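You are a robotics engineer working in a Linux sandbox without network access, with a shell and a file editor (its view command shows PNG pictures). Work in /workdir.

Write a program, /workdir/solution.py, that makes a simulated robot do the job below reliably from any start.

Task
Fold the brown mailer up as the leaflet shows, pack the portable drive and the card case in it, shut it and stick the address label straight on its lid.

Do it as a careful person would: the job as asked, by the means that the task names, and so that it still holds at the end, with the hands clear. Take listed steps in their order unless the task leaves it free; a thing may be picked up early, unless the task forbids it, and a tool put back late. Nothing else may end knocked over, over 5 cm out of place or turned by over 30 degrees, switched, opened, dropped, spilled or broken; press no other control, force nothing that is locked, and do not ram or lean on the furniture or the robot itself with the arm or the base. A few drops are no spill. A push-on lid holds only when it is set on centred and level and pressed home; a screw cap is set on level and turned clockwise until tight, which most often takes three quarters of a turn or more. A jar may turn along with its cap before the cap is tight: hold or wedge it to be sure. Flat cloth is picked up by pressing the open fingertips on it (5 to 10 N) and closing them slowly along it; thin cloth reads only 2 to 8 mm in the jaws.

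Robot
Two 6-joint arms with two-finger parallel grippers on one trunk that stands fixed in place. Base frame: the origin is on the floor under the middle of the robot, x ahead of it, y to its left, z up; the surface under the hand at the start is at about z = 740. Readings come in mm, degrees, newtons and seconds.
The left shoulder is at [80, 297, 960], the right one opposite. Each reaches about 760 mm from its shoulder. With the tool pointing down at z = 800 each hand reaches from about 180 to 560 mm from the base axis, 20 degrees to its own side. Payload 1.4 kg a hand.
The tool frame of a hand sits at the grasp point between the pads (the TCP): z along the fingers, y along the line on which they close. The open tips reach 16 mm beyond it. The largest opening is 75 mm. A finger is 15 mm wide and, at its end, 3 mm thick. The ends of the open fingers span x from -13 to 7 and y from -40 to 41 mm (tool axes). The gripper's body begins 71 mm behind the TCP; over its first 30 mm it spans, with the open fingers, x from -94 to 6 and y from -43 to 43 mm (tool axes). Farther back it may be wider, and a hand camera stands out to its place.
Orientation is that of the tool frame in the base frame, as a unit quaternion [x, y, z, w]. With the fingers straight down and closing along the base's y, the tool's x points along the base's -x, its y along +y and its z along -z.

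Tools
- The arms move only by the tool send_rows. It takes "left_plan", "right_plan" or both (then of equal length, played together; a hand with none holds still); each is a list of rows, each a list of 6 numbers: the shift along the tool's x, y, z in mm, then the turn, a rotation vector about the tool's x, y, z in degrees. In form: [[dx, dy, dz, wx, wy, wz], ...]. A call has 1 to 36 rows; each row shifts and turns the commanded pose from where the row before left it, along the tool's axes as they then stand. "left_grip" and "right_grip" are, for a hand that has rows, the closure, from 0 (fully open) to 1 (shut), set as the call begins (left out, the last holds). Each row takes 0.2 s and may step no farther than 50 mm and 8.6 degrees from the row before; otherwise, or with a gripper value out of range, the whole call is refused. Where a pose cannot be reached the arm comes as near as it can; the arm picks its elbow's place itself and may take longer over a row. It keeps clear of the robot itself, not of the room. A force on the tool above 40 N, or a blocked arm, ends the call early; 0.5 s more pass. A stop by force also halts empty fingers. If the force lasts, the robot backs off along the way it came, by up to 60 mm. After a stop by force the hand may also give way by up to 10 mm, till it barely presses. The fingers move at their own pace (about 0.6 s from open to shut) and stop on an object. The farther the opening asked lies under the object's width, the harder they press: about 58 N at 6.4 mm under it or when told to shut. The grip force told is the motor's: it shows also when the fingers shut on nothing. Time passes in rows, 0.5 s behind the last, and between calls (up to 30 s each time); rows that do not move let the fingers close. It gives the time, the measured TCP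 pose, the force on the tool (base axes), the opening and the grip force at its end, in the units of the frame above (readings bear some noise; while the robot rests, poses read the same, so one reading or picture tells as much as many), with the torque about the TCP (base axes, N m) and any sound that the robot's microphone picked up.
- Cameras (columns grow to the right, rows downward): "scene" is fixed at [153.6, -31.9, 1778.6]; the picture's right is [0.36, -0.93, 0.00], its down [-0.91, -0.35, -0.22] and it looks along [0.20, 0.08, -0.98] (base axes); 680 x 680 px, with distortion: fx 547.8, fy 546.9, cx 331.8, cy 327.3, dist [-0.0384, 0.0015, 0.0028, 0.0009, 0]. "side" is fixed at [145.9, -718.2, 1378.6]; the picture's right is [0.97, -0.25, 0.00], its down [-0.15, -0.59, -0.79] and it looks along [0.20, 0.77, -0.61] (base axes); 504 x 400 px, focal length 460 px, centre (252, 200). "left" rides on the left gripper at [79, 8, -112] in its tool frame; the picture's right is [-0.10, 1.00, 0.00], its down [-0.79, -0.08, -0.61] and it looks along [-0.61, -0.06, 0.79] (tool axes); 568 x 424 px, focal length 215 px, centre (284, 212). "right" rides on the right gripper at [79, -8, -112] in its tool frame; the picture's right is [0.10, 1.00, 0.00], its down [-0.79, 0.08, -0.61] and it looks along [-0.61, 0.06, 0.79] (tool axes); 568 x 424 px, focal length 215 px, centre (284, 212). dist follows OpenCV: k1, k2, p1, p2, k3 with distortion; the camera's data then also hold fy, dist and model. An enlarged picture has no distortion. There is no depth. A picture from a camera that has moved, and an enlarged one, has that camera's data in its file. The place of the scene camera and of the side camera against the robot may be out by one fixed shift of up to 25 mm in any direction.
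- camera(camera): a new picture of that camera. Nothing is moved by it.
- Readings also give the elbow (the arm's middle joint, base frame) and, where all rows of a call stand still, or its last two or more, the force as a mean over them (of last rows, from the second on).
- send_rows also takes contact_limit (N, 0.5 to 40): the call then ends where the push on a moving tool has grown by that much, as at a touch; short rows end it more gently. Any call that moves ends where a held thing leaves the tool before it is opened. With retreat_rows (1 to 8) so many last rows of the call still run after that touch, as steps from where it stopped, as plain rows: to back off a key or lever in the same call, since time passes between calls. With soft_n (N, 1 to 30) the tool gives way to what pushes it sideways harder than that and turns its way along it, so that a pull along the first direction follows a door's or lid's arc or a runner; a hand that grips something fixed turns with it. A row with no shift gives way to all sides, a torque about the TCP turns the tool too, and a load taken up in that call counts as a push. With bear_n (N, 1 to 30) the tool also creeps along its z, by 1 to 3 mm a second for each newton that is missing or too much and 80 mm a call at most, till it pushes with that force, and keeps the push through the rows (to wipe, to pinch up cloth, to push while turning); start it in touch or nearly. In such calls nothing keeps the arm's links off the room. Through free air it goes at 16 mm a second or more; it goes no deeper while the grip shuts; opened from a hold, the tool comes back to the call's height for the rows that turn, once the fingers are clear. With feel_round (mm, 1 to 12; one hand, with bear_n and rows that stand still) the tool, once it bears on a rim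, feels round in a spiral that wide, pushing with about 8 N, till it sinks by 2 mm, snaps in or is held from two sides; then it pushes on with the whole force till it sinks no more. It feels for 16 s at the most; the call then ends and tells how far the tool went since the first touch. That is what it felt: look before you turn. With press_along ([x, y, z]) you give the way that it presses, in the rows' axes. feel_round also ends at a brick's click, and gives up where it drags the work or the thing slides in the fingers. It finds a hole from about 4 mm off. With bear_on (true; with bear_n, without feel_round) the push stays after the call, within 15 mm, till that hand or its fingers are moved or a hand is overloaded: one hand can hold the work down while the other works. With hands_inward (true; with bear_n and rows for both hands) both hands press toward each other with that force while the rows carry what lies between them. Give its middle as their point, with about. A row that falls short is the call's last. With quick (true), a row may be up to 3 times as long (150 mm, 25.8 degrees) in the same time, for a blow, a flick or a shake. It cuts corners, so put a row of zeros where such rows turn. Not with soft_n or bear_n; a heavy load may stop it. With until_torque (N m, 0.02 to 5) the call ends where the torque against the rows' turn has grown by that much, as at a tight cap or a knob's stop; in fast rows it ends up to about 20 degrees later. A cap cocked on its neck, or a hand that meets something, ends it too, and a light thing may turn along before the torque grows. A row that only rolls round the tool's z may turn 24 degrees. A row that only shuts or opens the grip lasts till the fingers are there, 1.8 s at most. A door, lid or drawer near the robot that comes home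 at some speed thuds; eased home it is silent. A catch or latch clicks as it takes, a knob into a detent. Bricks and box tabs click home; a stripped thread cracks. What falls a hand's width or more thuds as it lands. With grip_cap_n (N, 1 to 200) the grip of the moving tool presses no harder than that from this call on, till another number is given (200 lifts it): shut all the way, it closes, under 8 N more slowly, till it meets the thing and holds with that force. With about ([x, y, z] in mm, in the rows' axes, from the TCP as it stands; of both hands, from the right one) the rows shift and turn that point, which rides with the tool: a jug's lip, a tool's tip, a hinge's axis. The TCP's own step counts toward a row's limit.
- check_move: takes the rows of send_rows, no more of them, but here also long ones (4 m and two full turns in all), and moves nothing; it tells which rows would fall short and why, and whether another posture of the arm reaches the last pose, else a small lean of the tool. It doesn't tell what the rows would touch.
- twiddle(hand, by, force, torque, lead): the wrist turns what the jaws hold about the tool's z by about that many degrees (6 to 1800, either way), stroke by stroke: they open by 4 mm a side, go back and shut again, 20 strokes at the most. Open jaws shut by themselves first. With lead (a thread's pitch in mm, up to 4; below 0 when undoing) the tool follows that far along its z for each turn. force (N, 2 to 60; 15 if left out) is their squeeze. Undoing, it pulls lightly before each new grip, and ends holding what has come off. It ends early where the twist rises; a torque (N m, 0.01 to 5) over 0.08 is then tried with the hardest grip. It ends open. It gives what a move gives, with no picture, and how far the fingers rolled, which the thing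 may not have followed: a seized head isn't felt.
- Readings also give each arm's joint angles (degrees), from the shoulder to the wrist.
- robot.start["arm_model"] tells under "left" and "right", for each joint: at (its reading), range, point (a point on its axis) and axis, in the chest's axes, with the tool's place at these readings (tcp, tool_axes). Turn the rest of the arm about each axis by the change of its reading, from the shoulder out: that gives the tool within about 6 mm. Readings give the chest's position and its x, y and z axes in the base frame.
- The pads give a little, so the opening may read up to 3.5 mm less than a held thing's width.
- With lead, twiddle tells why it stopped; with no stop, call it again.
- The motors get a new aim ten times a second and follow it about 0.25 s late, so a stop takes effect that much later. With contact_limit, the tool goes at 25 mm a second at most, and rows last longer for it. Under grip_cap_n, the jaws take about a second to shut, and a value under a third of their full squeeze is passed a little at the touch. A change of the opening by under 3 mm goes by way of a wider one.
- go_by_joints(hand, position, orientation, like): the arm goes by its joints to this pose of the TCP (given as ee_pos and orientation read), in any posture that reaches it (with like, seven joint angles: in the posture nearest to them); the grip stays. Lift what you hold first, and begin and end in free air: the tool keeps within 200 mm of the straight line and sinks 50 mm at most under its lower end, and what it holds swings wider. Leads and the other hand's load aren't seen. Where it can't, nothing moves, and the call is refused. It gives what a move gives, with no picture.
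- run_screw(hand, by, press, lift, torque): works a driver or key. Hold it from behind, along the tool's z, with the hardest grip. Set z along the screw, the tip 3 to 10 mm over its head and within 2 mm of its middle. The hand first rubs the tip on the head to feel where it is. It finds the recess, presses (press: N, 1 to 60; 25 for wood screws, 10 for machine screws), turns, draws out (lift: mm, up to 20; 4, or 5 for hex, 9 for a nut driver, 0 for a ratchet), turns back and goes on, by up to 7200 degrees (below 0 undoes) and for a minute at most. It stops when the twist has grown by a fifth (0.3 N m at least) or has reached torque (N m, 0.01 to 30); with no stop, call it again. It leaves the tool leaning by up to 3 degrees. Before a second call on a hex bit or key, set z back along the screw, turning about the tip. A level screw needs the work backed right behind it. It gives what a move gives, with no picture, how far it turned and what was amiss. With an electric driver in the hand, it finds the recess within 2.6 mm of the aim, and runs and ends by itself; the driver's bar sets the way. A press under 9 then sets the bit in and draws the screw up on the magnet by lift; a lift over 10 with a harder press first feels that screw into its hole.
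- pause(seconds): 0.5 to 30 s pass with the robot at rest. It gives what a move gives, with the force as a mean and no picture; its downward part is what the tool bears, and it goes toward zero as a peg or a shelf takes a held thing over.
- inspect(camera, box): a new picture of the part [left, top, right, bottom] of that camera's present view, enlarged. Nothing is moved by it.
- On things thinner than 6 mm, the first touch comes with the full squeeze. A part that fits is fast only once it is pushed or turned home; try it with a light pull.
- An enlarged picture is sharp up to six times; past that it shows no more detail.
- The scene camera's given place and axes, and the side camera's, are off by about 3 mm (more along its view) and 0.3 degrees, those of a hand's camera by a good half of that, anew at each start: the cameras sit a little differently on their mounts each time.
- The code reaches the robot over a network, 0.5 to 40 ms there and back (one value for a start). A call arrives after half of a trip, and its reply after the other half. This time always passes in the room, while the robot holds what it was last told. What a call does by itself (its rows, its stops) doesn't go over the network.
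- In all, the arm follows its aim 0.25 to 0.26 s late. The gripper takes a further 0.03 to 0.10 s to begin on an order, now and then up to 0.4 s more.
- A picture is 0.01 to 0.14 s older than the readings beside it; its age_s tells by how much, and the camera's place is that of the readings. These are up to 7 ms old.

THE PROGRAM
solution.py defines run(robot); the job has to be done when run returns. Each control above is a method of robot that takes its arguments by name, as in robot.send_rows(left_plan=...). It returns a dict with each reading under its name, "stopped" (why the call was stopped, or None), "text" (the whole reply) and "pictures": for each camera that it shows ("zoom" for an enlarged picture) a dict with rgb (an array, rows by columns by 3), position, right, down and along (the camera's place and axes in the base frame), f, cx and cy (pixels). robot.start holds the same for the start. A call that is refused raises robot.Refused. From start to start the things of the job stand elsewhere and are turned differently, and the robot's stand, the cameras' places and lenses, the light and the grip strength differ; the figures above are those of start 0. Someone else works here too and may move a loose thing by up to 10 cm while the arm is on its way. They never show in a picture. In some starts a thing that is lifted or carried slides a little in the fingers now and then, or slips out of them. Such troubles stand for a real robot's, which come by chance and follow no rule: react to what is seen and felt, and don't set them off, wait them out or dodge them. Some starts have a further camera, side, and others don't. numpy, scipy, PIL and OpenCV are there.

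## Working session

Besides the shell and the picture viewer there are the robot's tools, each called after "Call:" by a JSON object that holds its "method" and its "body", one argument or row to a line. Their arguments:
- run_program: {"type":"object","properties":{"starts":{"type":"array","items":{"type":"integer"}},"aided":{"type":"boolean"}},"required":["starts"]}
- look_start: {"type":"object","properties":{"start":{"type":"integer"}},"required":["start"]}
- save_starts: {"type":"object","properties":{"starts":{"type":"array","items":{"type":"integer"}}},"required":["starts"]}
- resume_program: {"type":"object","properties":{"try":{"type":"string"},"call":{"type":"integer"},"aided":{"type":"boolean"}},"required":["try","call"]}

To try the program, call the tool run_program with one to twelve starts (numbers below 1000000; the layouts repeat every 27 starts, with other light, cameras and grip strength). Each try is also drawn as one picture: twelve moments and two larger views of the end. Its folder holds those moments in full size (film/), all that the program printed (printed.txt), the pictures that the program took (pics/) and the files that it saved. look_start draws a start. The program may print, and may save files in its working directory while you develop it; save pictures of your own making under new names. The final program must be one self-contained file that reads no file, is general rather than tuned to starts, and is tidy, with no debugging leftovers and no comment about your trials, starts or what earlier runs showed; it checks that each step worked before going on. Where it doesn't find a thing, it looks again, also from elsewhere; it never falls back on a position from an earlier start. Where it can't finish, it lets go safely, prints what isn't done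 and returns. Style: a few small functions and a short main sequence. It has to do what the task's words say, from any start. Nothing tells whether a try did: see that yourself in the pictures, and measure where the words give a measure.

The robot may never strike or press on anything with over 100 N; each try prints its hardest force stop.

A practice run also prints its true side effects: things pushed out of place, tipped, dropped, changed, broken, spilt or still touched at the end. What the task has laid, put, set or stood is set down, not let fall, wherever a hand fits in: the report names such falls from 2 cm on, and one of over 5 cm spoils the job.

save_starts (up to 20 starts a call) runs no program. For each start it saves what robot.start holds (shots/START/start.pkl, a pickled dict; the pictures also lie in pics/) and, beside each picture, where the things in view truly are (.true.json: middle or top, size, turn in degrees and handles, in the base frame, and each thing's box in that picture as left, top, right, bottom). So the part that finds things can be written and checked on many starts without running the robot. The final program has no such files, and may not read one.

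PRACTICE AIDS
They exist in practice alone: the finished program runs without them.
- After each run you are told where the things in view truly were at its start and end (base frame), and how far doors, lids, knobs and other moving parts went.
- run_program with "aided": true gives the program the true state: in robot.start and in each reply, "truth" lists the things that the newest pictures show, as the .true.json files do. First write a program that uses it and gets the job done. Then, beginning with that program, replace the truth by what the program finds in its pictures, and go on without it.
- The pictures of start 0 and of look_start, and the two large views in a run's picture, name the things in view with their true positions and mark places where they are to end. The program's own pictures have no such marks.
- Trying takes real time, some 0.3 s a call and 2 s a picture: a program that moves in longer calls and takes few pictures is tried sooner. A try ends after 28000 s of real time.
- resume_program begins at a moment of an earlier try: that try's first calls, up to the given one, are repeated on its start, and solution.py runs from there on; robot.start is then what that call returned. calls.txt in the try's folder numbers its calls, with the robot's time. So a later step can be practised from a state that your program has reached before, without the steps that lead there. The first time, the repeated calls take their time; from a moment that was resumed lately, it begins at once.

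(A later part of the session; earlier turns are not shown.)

View /workdir/m.png

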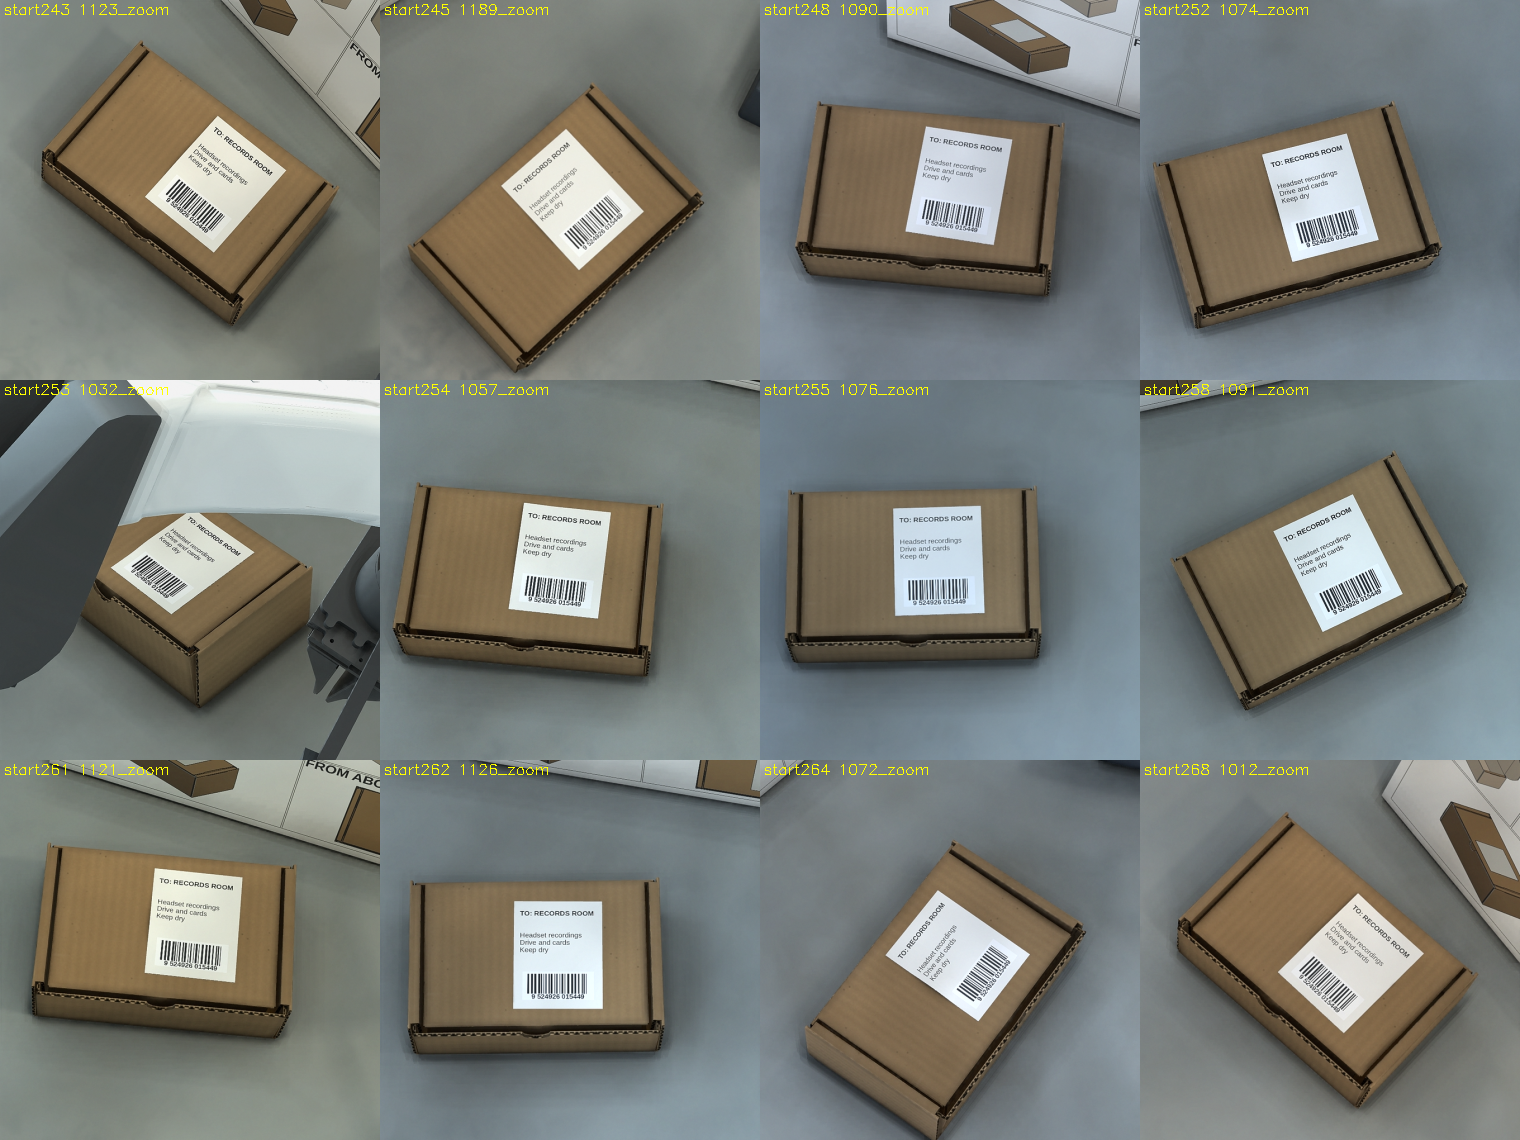

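View /workdir/m2.png

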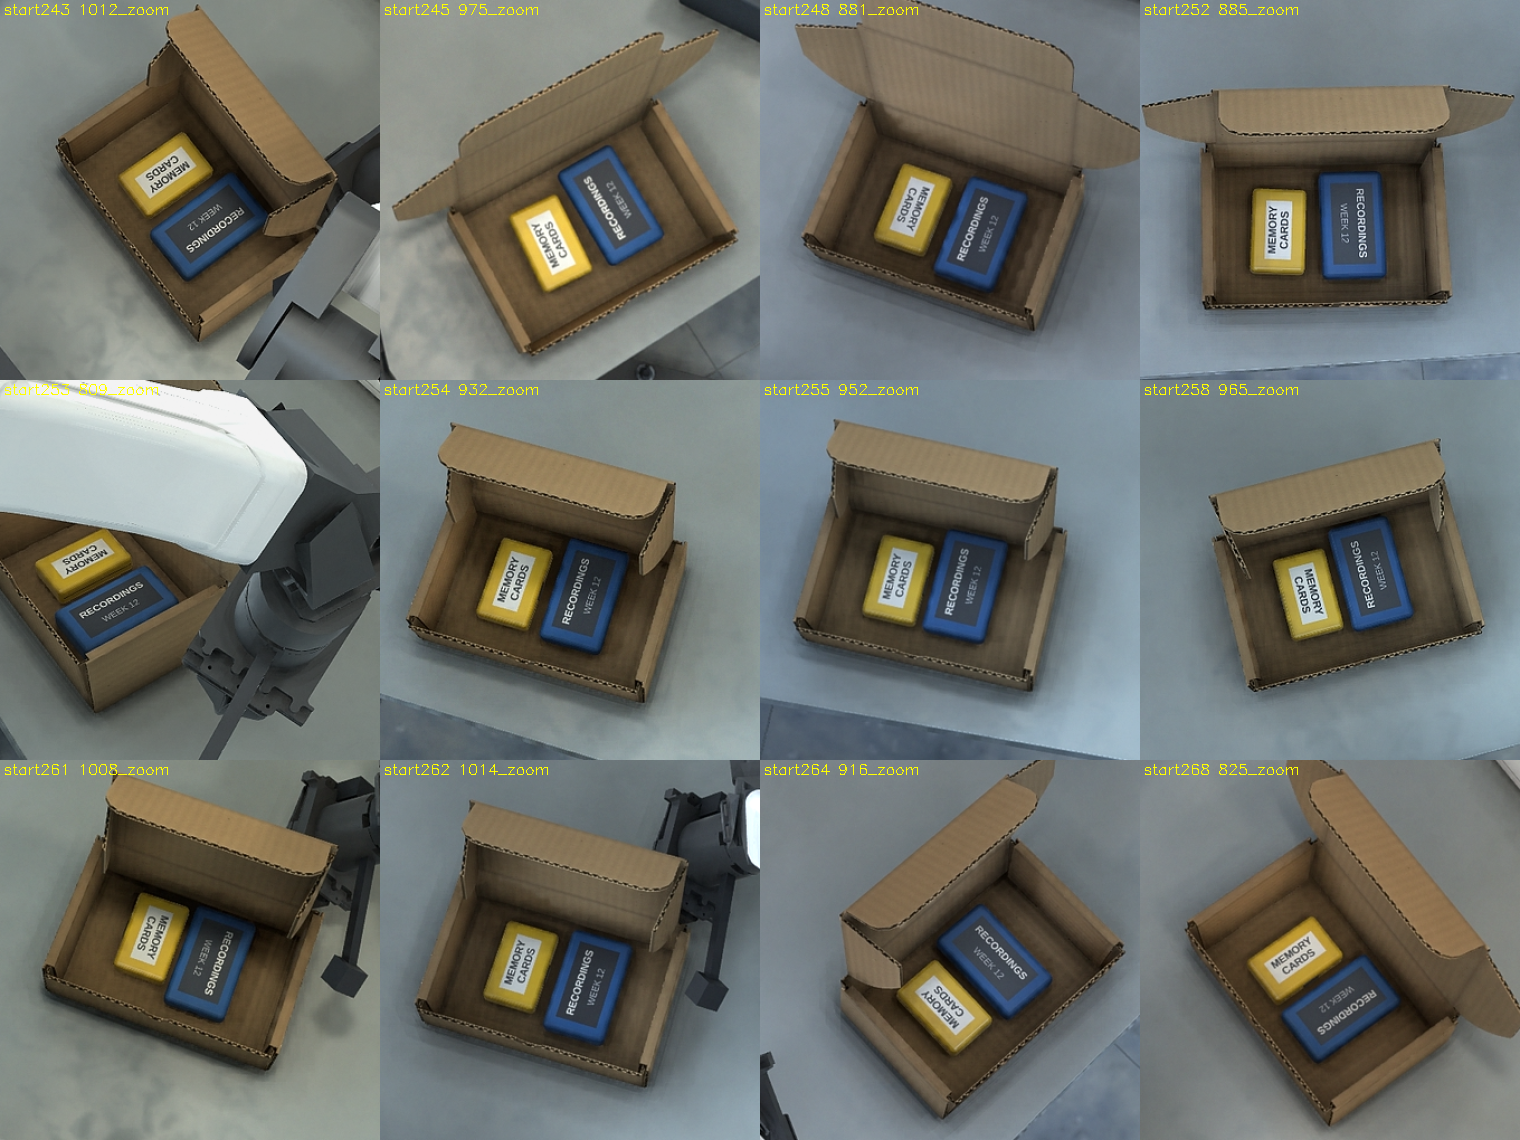

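```bash
cd /workdir && sed -n 1,620p solution.py
```

```text
"""Folds a roll-end mailer, packs it, shuts it and labels it. Units: mm, degrees, newtons."""
import re
from contextlib import suppress
from functools import partial
from itertools import accumulate, product

import cv2
import numpy as np
from scipy.linalg import block_diag
from scipy.spatial.transform import Rotation

# ---------------------------------------------------------------- frames

X, Y, Z = np.eye(3)
TABLE = 740.0
SIDE = {"left": 1, "right": -1}
HAND = {1: "left", -1: "right"}
DOWN = np.diag([-1.0, 1.0, -1.0])


def vec(*values):
    return np.array(values, float)


def first(items):
    return items[0]


def unit(v):
    return v / np.maximum(np.linalg.norm(v, axis=-1, keepdims=True), 1e-9)


def sind(a):
    return np.sin(np.radians(a))


def cosd(a):
    return np.cos(np.radians(a))


def wrap(a, period=360.0):
    return (a + period / 2) % period - period / 2


def turn(vector):
    """Rotation matrix of a rotation vector."""
    return cv2.Rodrigues(np.radians(np.asarray(vector, float)))[0]


def turn_of(R):
    return np.degrees(Rotation.from_matrix(R[:3, :3]).as_rotvec())


def pose(p=(0, 0, 0), R=np.eye(3)):
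    T = np.eye(4)
    T[:3, :3], T[:3, 3] = R, p
    return T


def inv(T):
    return pose(-T[:3, :3].T @ T[:3, 3], T[:3, :3].T)


def apply(T, points):
    return np.asarray(points, float) @ T[:3, :3].T + T[:3, 3]


def about(point, vector):
    R = turn(vector)
    return pose(point - R @ point, R)


def turned(heading):
    return pose(R=turn(Z * heading))


def raised(T, height):
    return pose(height * Z) @ T


def on_table(x, y, heading):
    return pose((x, y, TABLE), turn(Z * heading))


def heading_of(T):
    return np.degrees(np.arctan2(T[1, 0], T[0, 0]))


# ---------------------------------------------------------------- the mailer's pattern
# Mailer frame: origin under the middle of the floor, x toward the lid, y to the left, z up.

HALF = 1.25
DEPTH, WIDTH, HEIGHT = 61.5, 98.3, 63.0
EAR, WING, LID = 95.0, 87.2, 120.0


def mirrored(half):
    return half + [(x, -y) for x, y in half[::-1]]


def pattern():
    """Each panel's parent, a point on its crease, the crease's axis and its outline when flat."""
    panels = {
        "floor": (None, (0, 0), X, mirrored([(-DEPTH, WIDTH), (DEPTH, WIDTH)])),
        "front": ("floor", (-DEPTH, 0), Y,
                  mirrored([(-113, 0.1), (-116, 7.5), (-123.7, 10.5), (-123.7, EAR), (-DEPTH, EAR)])),
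        "back": ("floor", (DEPTH, 0), -Y, mirrored([(DEPTH, EAR), (124.6, EAR)])),
        "lid": ("back", (124.6, 0), -Y, mirrored([(124.6, WING), (244.6, WING)])),
        "flap": ("lid", (244.6, 0), -Y,
                 mirrored([(244.6, 83), (279, 83), (287.5, 81.3), (294.6, 76.6), (299.3, 69.4), (301, 61)])),
    }
    ear = [(64.5, EAR), (64.5, 147.5), (68.3, 151.5), (106, 151.5), (119.5, 126), (121.7, EAR)]
    wing = [(127.5, WING), (128.6, 95), (133, 104.5), (140, 114), (150, 123), (162, 131.5), (178, 141.2),
            (218.6, 141.2), (238, WING)]

    def strip(*half):
        return list(half) + [(-x, y) for x, y in half[::-1]]

    sided = {
        "front ear": ("front", EAR, [(-x, y) for x, y in ear]),
        "back ear": ("back", EAR, ear),
        "wing": ("lid", WING, wing),
        "outer": ("floor", WIDTH, strip((61, WIDTH), (62.7, 104), (62.7, 161.3))),
        "top": ("outer", 161.3, strip((58.5, 161.3), (58.3, 168))),
        "inner": ("top", 168, strip((58.3, 168), (55.3, 228.3), (44, 228.3), (42, 231.5), (22, 231.5), (20, 228.3))),
    }
    for s in (1, -1):
        for name, (parent, crease, outline) in sided.items():
            panels[name, s] = (parent if parent in panels else (parent, s), (0, s * crease), s * X,
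                               [(x, s * y) for x, y in outline])
    return {name: (parent, vec(*crease, HALF), axis, np.array([(x, y, HALF) for x, y in outline]))
            for name, (parent, crease, axis, outline) in panels.items()}


PANELS = pattern()


def folded(angles):
    """Pose of each panel in the mailer frame for these crease angles."""
    poses = {None: np.eye(4)}
    for name, (parent, crease, axis, _) in PANELS.items():
        poses[name] = poses[parent] @ about(crease, axis * angles.get(name, 0.0))
    return poses


def inside(outline, points):
    a, b = outline[:, None, :2], np.roll(outline, 1, 0)[:, None, :2]
    x, y = points[:, 0], points[:, 1]
    spans = (a[..., 1] > y) != (b[..., 1] > y)
    cut = a[..., 0] + (y - a[..., 1]) * (b[..., 0] - a[..., 0]) / (b[..., 1] - a[..., 1] + 1e-12)
    return (spans & (x < cut)).sum(0) % 2 == 1


def rim_samples(spacing=5.0):
    """Points along the panels' outlines: each one's panel, place, outward direction, and whether it lies on a cut."""
    samples = []
    for i, (name, (parent, _, _, outline)) in enumerate(PANELS.items()):
        joined = [panel[3] for other, panel in PANELS.items() if name == panel[0] or other == parent]
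        ahead = np.roll(outline, -1, 0)
        sense = np.sign(np.cross(outline, ahead)[:, 2].sum())
        for a, b in zip(outline, ahead):
            n, outward = int(np.linalg.norm(b - a) / spacing), sense * np.cross(unit(b - a), Z)
            points = a + (b - a) * (np.arange(n)[:, None] + 0.5) / max(n, 1)
            creased = np.any([inside(other, points + outward) for other in joined], 0)
            samples += [(i, point, outward, not crease) for point, crease in zip(points, creased)]
    return [np.array(column) for column in zip(*samples)]


RIM = rim_samples()


def on_panels(poses, owners, points):
    """Where points of the flat pattern lie when their panels have these poses."""
    T = np.array([poses[name] for name in PANELS])[owners]
    return np.einsum("nij,nj->ni", T[:, :3, :3], points) + T[:, :3, 3]


def covered(poses, eye, points, before=np.inf):
    """Which rays from the eye through the points meet a panel (with before: that far ahead of the point)."""
    hit = np.zeros(len(points), bool)
    reach = np.linalg.norm(points - eye, axis=1)
    for name, panel in PANELS.items():
        T = inv(poses[name])
        e, p = apply(T, eye), apply(T, points)
        t = (HALF - e[2]) / (p[:, 2] - e[2] + 1e-9)
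        near = (t > 0) & (((1 - t) * reach > before) | np.isinf(before))
        hit |= near & inside(panel[3], e + t[:, None] * (p - e))
    return hit


# ---------------------------------------------------------------- pictures

# A tint: the weights of the logarithms of red, green and blue, the least value of that sum that counts,
# and a faint and a clear contrast in it.
CARD, PAPER = ((1, 0, -1), -0.35, 0.1, 0.4), ((1.5, 0, -0.5), 0, 0.0, 0.4)
THINGS = {"drive": ((89, 52, 2, 15), ((-1, 0, 1), 0, 0.2, 0.65)),
          "card case": ((69, 44, 2, 14), ((-0.7, 1.7, -1), 0, 0.2, 0.55)),
          "label": ((90, 70, 75, 75), ((0, 0.5, 0.5), 0, 0.3, 1.1))}
LEAFLET = 208.5
SLOTS, PACKING_LEANS = {"drive": (4, -28), "card case": (4, 35)}, (-28, -36)


class View:
    """A picture with its camera; self.T places the camera in the base frame."""

    def __init__(self, picture):
        self.rgb = picture["rgb"]
        axes = np.stack([picture["right"], picture["down"], picture["along"]], 1)
        self.T = pose(picture["position"], Rotation.from_matrix(axes).as_matrix())
        self.f = vec(picture["f"], picture.get("fy", picture["f"]))
        self.centre = vec(picture["cx"], picture["cy"]) - 0.5
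        self.dist = picture.get("dist", np.zeros(5))
        self.log = np.log(cv2.GaussianBlur(self.rgb.astype(np.float32), (0, 0), 0.7) + 6)
        self.warmth, self.light = self.log[..., 0] - self.log[..., 2], self.log[..., :2].mean(-1)
        self.clear = np.ones(self.rgb.shape[:2], np.float32)

    def pixels(self, seen):
        """Pixels of points given in the camera's own frame."""
        x, y = (seen[..., i] / np.maximum(seen[..., 2], 1.0) for i in (0, 1))
        k1, k2, p1, p2, k3 = self.dist
        r = np.minimum(x * x + y * y, 2.0)
        gain = 1 + k1 * r + k2 * r ** 2 + k3 * r ** 3
        bent = [x * gain + 2 * p1 * x * y + p2 * (r + 2 * x * x), y * gain + p1 * (r + 2 * y * y) + 2 * p2 * x * y]
        return np.stack(bent, -1) * self.f + self.centre

    def project(self, points):
        return self.pixels(apply(inv(self.T), points))

    def hide(self, parts, margin):
        """Marks the pixels that these convex parts cover as not to be trusted."""
        for part in parts:
            seen = apply(inv(self.T), part)
            if (seen[:, 2] > 20).sum() > 2:
                hull = cv2.convexHull(np.clip(self.pixels(seen[seen[:, 2] > 20]), -5e3, 5e3).astype(np.int32))
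                cv2.fillConvexPoly(self.clear, hull, 0)
                cv2.polylines(self.clear, [hull], True, 0, 2 * margin)

    def sample(self, image, pixels):
        grid = np.clip(pixels, -1e4, 1e4).astype(np.float32)
        return cv2.remap(image, grid[..., 0], grid[..., 1], cv2.INTER_LINEAR, borderValue=0)


def outline_points(poses, eye, cuts=False):
    """The points of the mailer's outline as seen from the eye: their panels, places when flat and outward directions.
    With cuts, the points of the raised cut edges that face the eye instead."""
    owners, points, outward, cut = RIM
    rays = unit(points - np.array([apply(inv(poses[name]), eye) for name in PANELS])[owners])
    across = np.cross(rays, np.cross(Z, outward))
    shown = np.linalg.norm(across, axis=1) > 0.5
    across = unit(across) * np.where(np.sum(across * outward, 1) < 0, -1, 1)[:, None]
    edge = points + HALF * np.sign(across[:, 2:]) * Z * (not cuts)
    if cuts:
        shown &= cut & (np.sum(rays * outward, 1) < -0.55) & (on_panels(poses, owners, edge)[:, 2] > 8)
    for out, before, card in [(0, 1, False)] if cuts else [(1, np.inf, False), (4, np.inf, False), (-4, np.inf, True)]:
        shown[shown] = covered(poses, eye, on_panels(poses, owners[shown], (edge + out * across)[shown]), before) == card
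    return owners[shown], edge[shown], across[shown]


def place_parts(parts, poses, offset=0.0):
    owners, edge, across = parts
    return on_panels(poses, owners, edge + offset * across)


def find_edges(view, at, normal, span):
    """Along each normal: how far off the step from card to no card lies, and whether there is one."""
    steps = np.arange(-span - 2, span + 2.01, 0.5)
    line = at[:, None] + steps[:, None] * normal[:, None]
    profile = view.sample(view.warmth, line)
    drop = profile[:, :-8] - profile[:, 8:]
    drop[(drop > 1.3)] = 0
    best = np.argmax(drop * (1 - 0.3 * np.abs(steps[4:-4]) / span), 1)
    rows = np.arange(len(at))[:, None]
    window = profile[rows, best[:, None] + np.arange(9)]
    slope = np.maximum(window[:, :-1] - window[:, 1:], 0) ** 2 + 1e-12
    shift = steps[best] + 0.25 + 0.5 * (slope @ np.arange(8)) / slope.sum(1)
    visible = view.sample(view.clear, line).min(1) > 0.99
    return shift, visible & (drop[rows[:, 0], best] > 0.2), visible


def find_cuts(view, at, normal, span):
    """Along each normal: how far off a cut edge lies, as a dark line or the zigzag of its flutes, and whether there is one."""
    steps = np.arange(-span - 3, span + 3.01, 0.5)
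    line = at[:, None] + steps[:, None] * normal[:, None]
    along = normal[:, None, ::-1] * (1, -1)
    light = np.array([view.sample(view.light, line + side * along) for side in np.arange(-3.5, 4)])
    dark, rough = (profile[:, 6:-6] - np.maximum(profile[:, :-12], profile[:, 12:])
                   for profile in (-light.mean(0), np.abs(np.diff(light, 2, axis=0)).mean(0)))
    ridge = np.maximum(dark, 0) + 6 * rough
    best = np.argmax(ridge * (1 - 0.3 * np.abs(steps[6:-6]) / span), 1)
    visible = view.sample(view.clear, line).min(1) > 0.99
    return steps[6:-6][best], visible & (ridge[np.arange(len(at)), best] > 0.12), visible


def match_outline(views, places, poses, span):
    """Seeks the mailer's edges within this many pixels of where they should be; places are its poses in the cameras.
    Returns the matches and how many points were sought."""
    matches, sought = [], 0
    for (i, view), finder in product(enumerate(views), (find_edges, find_cuts)):
        parts = outline_points(poses, inv(places[i])[:3, 3], finder is find_cuts)
        if len(parts[0]):
            at, beside = (view.pixels(apply(places[i], place_parts(parts, poses, out))) for out in (0, 1))
            normal = unit(beside - at)
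            shift, good, visible = finder(view, at, normal, span)
            matches.append((i, parts, good, normal, np.sum(at * normal, 1) + shift))
            sought += visible.sum()
    return matches, max(sought, 20)


def evidence_of(found, sought):
    return found - 1.5 * (sought - found)


def rough_evidence(views, places, poses):
    matches, sought = match_outline(views, places, poses, 3)
    return evidence_of(sum(match[2].sum() for match in matches), sought)


def fit_outline(views, model, prior, spans, start):
    """Fits model(x) -> (the mailer's pose in each camera, its panels' poses) to the outline; x has mean 0 and this prior.
    Returns the evidence for the fit, the share of the outline that was found, x and its covariance."""
    x, firmness = np.array(start, float), np.linalg.inv(prior)
    for span in spans:
        matches, sought = match_outline(views, *model(x), span)

        def misses(y):
            places, poses = model(y)
            return np.concatenate([(np.sum(views[i].pixels(apply(places[i], place_parts(parts, poses))) * normal, 1) - aim)[good]
                                   for i, parts, good, normal, aim in matches] + [[]])

        miss = misses(x)
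        J = np.stack([(misses(x + 0.1 * d) - miss) / 0.1 for d in np.eye(len(x))], 1)
        step = np.zeros(len(x))
        for scale in (span / 2, span / 3, span / 4, span / 4):
            weight = 0.5 / (1 + ((miss + J @ step) / scale) ** 2) ** 2
            information = J.T @ (weight[:, None] * J) + firmness
            step = -np.linalg.solve(information, J.T @ (weight * miss) + firmness @ x)
        x = x + step
    found = np.sum(np.abs(miss + J @ step) < 1.2)
    return evidence_of(found, sought), found / sought, x, np.linalg.inv(information)


def search(views, tint, inner, outer, centre, spans, steps, needed=0.6):
    """Tries a shape at all places (x, y, heading) of a grid. Returns the share of its outline that shows
    its colour at the inner points and not at the outer ones, and the place where that share is greatest.
    Where less than the needed part of the outline is in view, the share is less for it."""
    weights, least, faint, clear = tint
    images = [np.maximum(view.log @ np.float32(weights), np.float32(least)) for view in views]
    xs, ys, headings = (c + np.arange(-(span // step), span // step + 1) * step
                        for c, span, step in zip(centre, spans, steps))
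    places, found = corners(xs, ys, [TABLE]), []
    for heading in headings:
        shown = seen = 0
        for view, image in zip(views, images):
            a, b = (view.project(places[:, None] + points @ turn(Z * heading).T) for points in (inner, outer))
            trust = view.sample(view.clear, a) * view.sample(view.clear, b)
            contrast = np.clip((view.sample(image, a) - view.sample(image, b) - faint) / (clear - faint), -0.3, 1.3)
            shown, seen = shown + np.sum(trust * np.tanh(1.5 * contrast), 1), seen + trust.sum(1)
        share = shown / np.maximum(seen, needed * len(inner) * len(views))
        found.append((share.max(), (*places[share.argmax(), :2], heading)))
    return max(found)


def find_mailer(view, place, angles, spans):
    poses = folded(angles)
    for margin, steps in ((11, (12, 12, 4)), (5, (4, 4, 1.5))):
        parts = outline_points(poses, apply(inv(on_table(*place)), view.T[:3, 3]))
        if len(parts[0]) < 3:
            return 0.0, place
        inner, outer = (place_parts(parts, poses, offset)[::3] for offset in (-margin, margin))
        share, place = search([view], CARD, inner, outer, place, spans, steps)
        spans = np.multiply(steps, 1.5)
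    return share, vec(*place)


def find_blank(view, angles):
    return find_mailer(view, (350, 0, 0), angles, (180, 250, 48))


def block_outline(size, eye, margin):
    """Points just inside and just outside the outline of a block (length, width, bottom, top) seen from the eye."""
    inner, outer = [], []
    for axis, sign, along in product((0, 1), (1, -1), np.linspace(-0.36, 0.36, 7)):
        out, edge = np.eye(3)[axis] * sign, np.eye(3)[1 - axis] * along * size[1 - axis]
        edge = edge + out * size[axis] / 2 + Z * (size[2] if eye @ out > size[axis] / 2 else size[3])
        inner.append(edge - min(margin, 4) * out)
        outer.append(edge + margin * out)
    return np.array(inner), np.array(outer)


def find_block(view, thing, place, spans, lift=0.0):
    size, tint = THINGS[thing]
    size = np.add(size, (0, 0, lift, lift))
    stages = ((9, (6, 6, 12), [1]), (4, (2, 2, 3), [1]), (2.5, (0.7, 0.7, 1), (0.92, 0.96, 1, 1.04)))
    for margin, steps, scales in stages:
        eye = apply(inv(on_table(*place)), view.T[:3, 3])
        flat = size if margin < 9 else (*size[:2], np.mean(size[2:]), np.mean(size[2:]))
        blur = 2 * np.linalg.norm(eye) / view.f[0]
        outlines = [block_outline(np.multiply(flat, (scale, scale, 1, 1)), eye, max(margin, blur)) for scale in scales]
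        share, place = max(search([view], tint, *outline, place, spans, steps) for outline in outlines)
        spans = np.multiply(steps, 2)
    return share, vec(*place)


def find_leaflet(views):
    """The middle of the foot of the leaflet, which leans at the back of the bench."""
    up, place, spans = vec(sind(14), 0, cosd(14)), (700, -100, 0), (170, 190, 0)
    edge = [(y * Y + 3 * up, up) for y in np.linspace(-200, 200, 24)]
    edge += [(LEAFLET * s * Y + h * up, -s * Y) for s in HAND for h in np.geomspace(12, 200, 10)]
    edge, inward = np.array(edge).transpose(1, 0, 2)
    for margin, steps in ((9, (6, 6, 1)), (4, (2, 2, 1))):
        share, place = search(views, PAPER, edge + margin * inward, edge - margin * inward, place, spans, steps, 0.3)
        spans = (12, 12, 4)
    return share, place


# ---------------------------------------------------------------- the arms

class Stuck(Exception):
    """A step could not be brought to its end."""


class Beaten(Exception):
    """A step has failed again and again."""


def need(condition, reason, failure=Stuck):
    if not condition:
        raise failure(reason)


WRIST = vec(44.1, 0, 166.3)
TIP = vec(0, 0, 16)
BAR = vec(6, 0, -57)
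AXES = (2, 1, 1, 1, 0, 2)
STIFFNESS = vec(250, 450, 300, 18, 14, 7) * 1000 * np.radians(1) ** 2
LIMITS = np.array([(-140, 140), (-88, 118), (16, 175), (-88, 88), (-88, 88), (-118, 118)], float)


def hand(x, y, z, heading=0.0, lean_x=0.0, lean_y=0.0):
    """A tool pose by its fingertips' place, the heading of the fingers' broad side and the hand's lean."""
    R = turn((-lean_y, lean_x, 0)) @ turn(Z * heading) @ DOWN
    return pose(vec(x, y, z) - R @ TIP, R)


def hand_values(T):
    up = -T[:3, 2]
    lean = unit(up[:2]) * np.degrees(np.arccos(np.clip(up[2], -1, 1)))
    return vec(*apply(T, TIP), heading_of(turn((lean[1], -lean[0], 0)) @ T[:3, :3] @ DOWN), *lean)


def joints_for(s, T):
    """Joint angles (azimuth, shoulder, elbow, pitch, yaw, roll) that put hand s at the poses T."""
    wrist = T[:, :3, 3] - T[:, :3, :3] @ WRIST - vec(60, 300 * s, 960)
    azimuth = np.degrees(np.arctan2(wrist[:, 1], wrist[:, 0]))
    M = Rotation.from_euler("z", -azimuth[:, None], degrees=True).as_matrix() @ T[:, :3, :3]
    pitch = np.degrees(np.arctan2(M[:, 0, 2], M[:, 2, 2])) % 360
    yaw = -np.degrees(np.arcsin(np.clip(M[:, 1, 2], -1, 1)))
    roll = np.degrees(np.arctan2(M[:, 1, 0], M[:, 1, 1]))
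    out, up = np.hypot(wrist[:, 0], wrist[:, 1]) - 20 - 74 * sind(pitch), wrist[:, 2] - 74 * cosd(pitch)
    reach = np.hypot(out, up)
    bend = np.degrees(np.arccos(np.clip((reach ** 2 - 264 ** 2 - 252.25 ** 2) / (2 * 264 * 252.25), -1, 1)))
    shoulder = np.degrees(np.arctan2(out, up) - np.arctan2(252.25 * sind(bend), 264 + 252.25 * cosd(bend)))
    beyond = np.maximum(reach - 516.25, 0)
    return np.stack([azimuth, shoulder, bend + 13.76 - beyond, pitch - shoulder - bend - 13.76, yaw, roll], 1)


def joint_room(s, T):
    """How far the joints stay from their ends at each of the poses T."""
    q = joints_for(s, np.array(T))
    return np.minimum(q - LIMITS[:, 0], LIMITS[:, 1] - q).min(1)


def elbow(s, poses):
    """The elbow's least bend at these poses. A stretched arm strays from its readings."""
    return joints_for(s, np.array(poses))[:, 2].min()


def frames_of(s, q):
    steps = [pose((60, 300 * s, 960), turn(Z * q[0])), pose(20 * X, turn(Y * q[1])),
             pose(264 * Z, turn(Y * (q[2] - 13.76))), pose(252.25 * Z, turn(Y * (q[3] + 13.76))),
             pose(74 * Z, turn(X * q[4])), pose(R=turn(Z * q[5]))]
    return list(accumulate(steps, np.matmul))


def joint_frames(s, T):
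    return frames_of(s, joints_for(s, T[None])[0])


def feasible(s, T):
    """T, or where a joint is at its end, the pose that turns about the fingertips as that joint demands."""
    tip = apply(T, TIP)
    for _ in range(40):
        q = joints_for(s, T[None])[0]
        if joint_room(s, [T])[0] >= 0:
            return T
        if q[2] < LIMITS[2, 0]:
            T = about(tip, 0.5 * unit(np.cross(T[:3, 2], tip - vec(60, 300 * s, 960)))) @ T
        else:
            T = frames_of(s, np.clip(q, LIMITS[:, 0] + 0.3, LIMITS[:, 1] - 0.3))[-1] @ pose(WRIST)
            T = pose(tip - apply(T, TIP)) @ T
    raise Stuck(f"a pose lies beyond the {HAND[s]} arm's reach")


def twist(axis, point, centre):
    return np.r_[np.radians(np.cross(axis, centre - point)), axis]


# What an arm's readings may miss: joint offsets, sag, shift and tilt of its mount, shift of its camera.
FAULT_SIGMA = np.r_[1, 1, 1, 4, 2.5, 2.2, 0.3, 0.3, 1, 0.6, 0.5, 18, 5, 4, 0.6, 0.8, 1.8, 1.8, 1.8]


def fault_effects(s, T, camera=False):
    """How each fault shifts and turns the tool (or its camera) about the TCP."""
    frames, tcp = joint_frames(s, T), T[:3, 3]
    weight = apply(T, (-54, 0, -126))
    joints = [twist(F[:3, axis], F[:3, 3], tcp) for F, axis in zip(frames, AXES)]
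    sag = [j * (np.cross(F[:3, 3] - weight, Z) @ j[3:]) / 100 for F, j in zip(frames[1:], joints[1:])]
    tilt = [twist(axis, frames[0][:3, 3], tcp) for axis in (X, Y)]
    return np.vstack([joints, sag, np.eye(3, 6), tilt, np.c_[T[:3, :3].T * camera, np.zeros((3, 3))]]).T


def fault_prior(s):
    """The faults' covariance: in the middle of its range an arm reads its tool's place nearly true."""
    cov, E = np.diag(FAULT_SIGMA ** 2), fault_effects(s, hand(370, 220 * s, TABLE + 130))[:3]
    return cov - cov @ E.T @ np.linalg.inv(E @ cov @ E.T + 9 * np.eye(3)) @ E @ cov


def nudged(T, change, centre):
    return pose(change[:3]) @ about(centre, change[3:]) @ T


def give(s, T, force, point):
    """How far the command must lie beyond pose T (shift and turn) to push with this force at this point."""
    joints = np.array([twist(F[:3, axis], F[:3, 3], point) for F, axis in zip(joint_frames(s, T), AXES)])
    return (joints[:, :3] @ force / STIFFNESS) @ joints


def corners(x, y, z):
    return np.array(list(product(x, y, z)), float)


def hand_parts(s, opening):
    """Corner points, in the tool frame, of convex parts that together hold the hand; the last two are its camera."""
    sections = [(16, -6, 2.5), (-14, -32, 7), (-35, -50, 15), (-52, -95, 23), (-72, -95, 38)]
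    parts = []
    for side in (1, -1):
        rings = [corners((6, x), (side * opening / 2, side * (opening / 2 + t)), [z]) for z, x, t in sections]
        parts += [np.vstack(rings[:3]), np.vstack(rings[2:])]
    return parts + [corners((-95, 6), (-50, 50), (-71, -101)), corners((-80, -8), (-36, 36), (-101, -200)),
                    corners((-10, 80), (-5 + 5 * s, 5 + 5 * s), (-125, -142)),
                    corners((72, 103), (8 * s - 14, 8 * s + 14), (-112, -144))]


# The upper arm, the forearm, the wrist and its motor, each in the frame of its joint.
LINKS = [(1, corners((-45, 45), (-45, 45), (-45, 309))), (2, corners((-38, 38), (-38, 38), (-38, 285))),
         (3, corners((-32, 32), (-38, 38), (-32, 106))), (3, corners((-102, -25), (-31, 31), (25, 106)))]


def arm_parts(s, T, opening):
    frames = joint_frames(s, T)
    return [apply(T, part) for part in hand_parts(s, opening)] + [apply(frames[i], part) for i, part in LINKS]


CHEST = corners((-100, 150), (-400, 400), (TABLE, 897))


def room(s, poses, opening=0.0):
    """The least, over these poses, of the joints' room (degrees) and a third of the arm's distance from the chest."""
    parts = [part for T in poses for i, part in enumerate(arm_parts(s, T, opening)) if i != 8]
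    skin = np.vstack([(part[:, None] + part).reshape(-1, 3) / 2 for part in parts])
    return min(joint_room(s, poses).min(), np.maximum(skin - CHEST.max(0), CHEST.min(0) - skin).max(1).min() / 3)


def roomiest(options, room_of, wanted=6.0):
    """The first option that leaves the room wanted, else the one that leaves most; and that room."""
    rooms = []
    for option in options:
        rooms.append(room_of(option))
        if rooms[-1] >= wanted:
            break
    return options[np.argmax(rooms)], max(rooms)


def unstretched(s, T):
    """T, drawn toward the shoulder till the elbow is well bent."""
    inward = pose(10 * unit((vec(60, 300 * s, 0) - T[:3, 3]) * (1, 1, 0)))
    while elbow(s, [T]) < 64:
        T = inward @ T
    return T


# ---------------------------------------------------------------- the robot, and what it believes

FAULTS = {1: slice(0, 19), -1: slice(19, 38), "scene": slice(38, 44), "mailer": slice(44, 47)}
FAR, FOUND = 50.0, 0.5


class Rig:
    """Moves the hands to true poses; keeps one Gaussian belief about the arms' faults, the scene camera's
    and the mailer's place, and refines it with every picture."""

    def __init__(self, robot):
        self.robot, self.reply = robot, robot.start
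        self.scene = View(robot.start["pictures"]["scene"])
        self.aim = {s: self.reading(s) for s in HAND}
        self.cov = block_diag(fault_prior(1), fault_prior(-1), np.diag([12, 12, 12, 0.3, 0.3, 0.3, 30, 30, 10]) ** 2)
        self.mean = np.zeros(len(self.cov))
        self.angles = {name: 0.0 for name in PANELS if name != "floor"}
        self.clicks, self.packed, self.rests, self.places = 0, set(), {}, {}

    @property
    def mailer(self):
        return on_table(*self.mean[FAULTS["mailer"]])

    def reading(self, s):
        quaternion = self.reply[HAND[s] + "_orientation"]
        return pose(self.reply[HAND[s] + "_ee_pos"], Rotation.from_quat(quaternion).as_matrix())

    def opening(self, s):
        return self.reply[HAND[s] + "_grip_width"]
```

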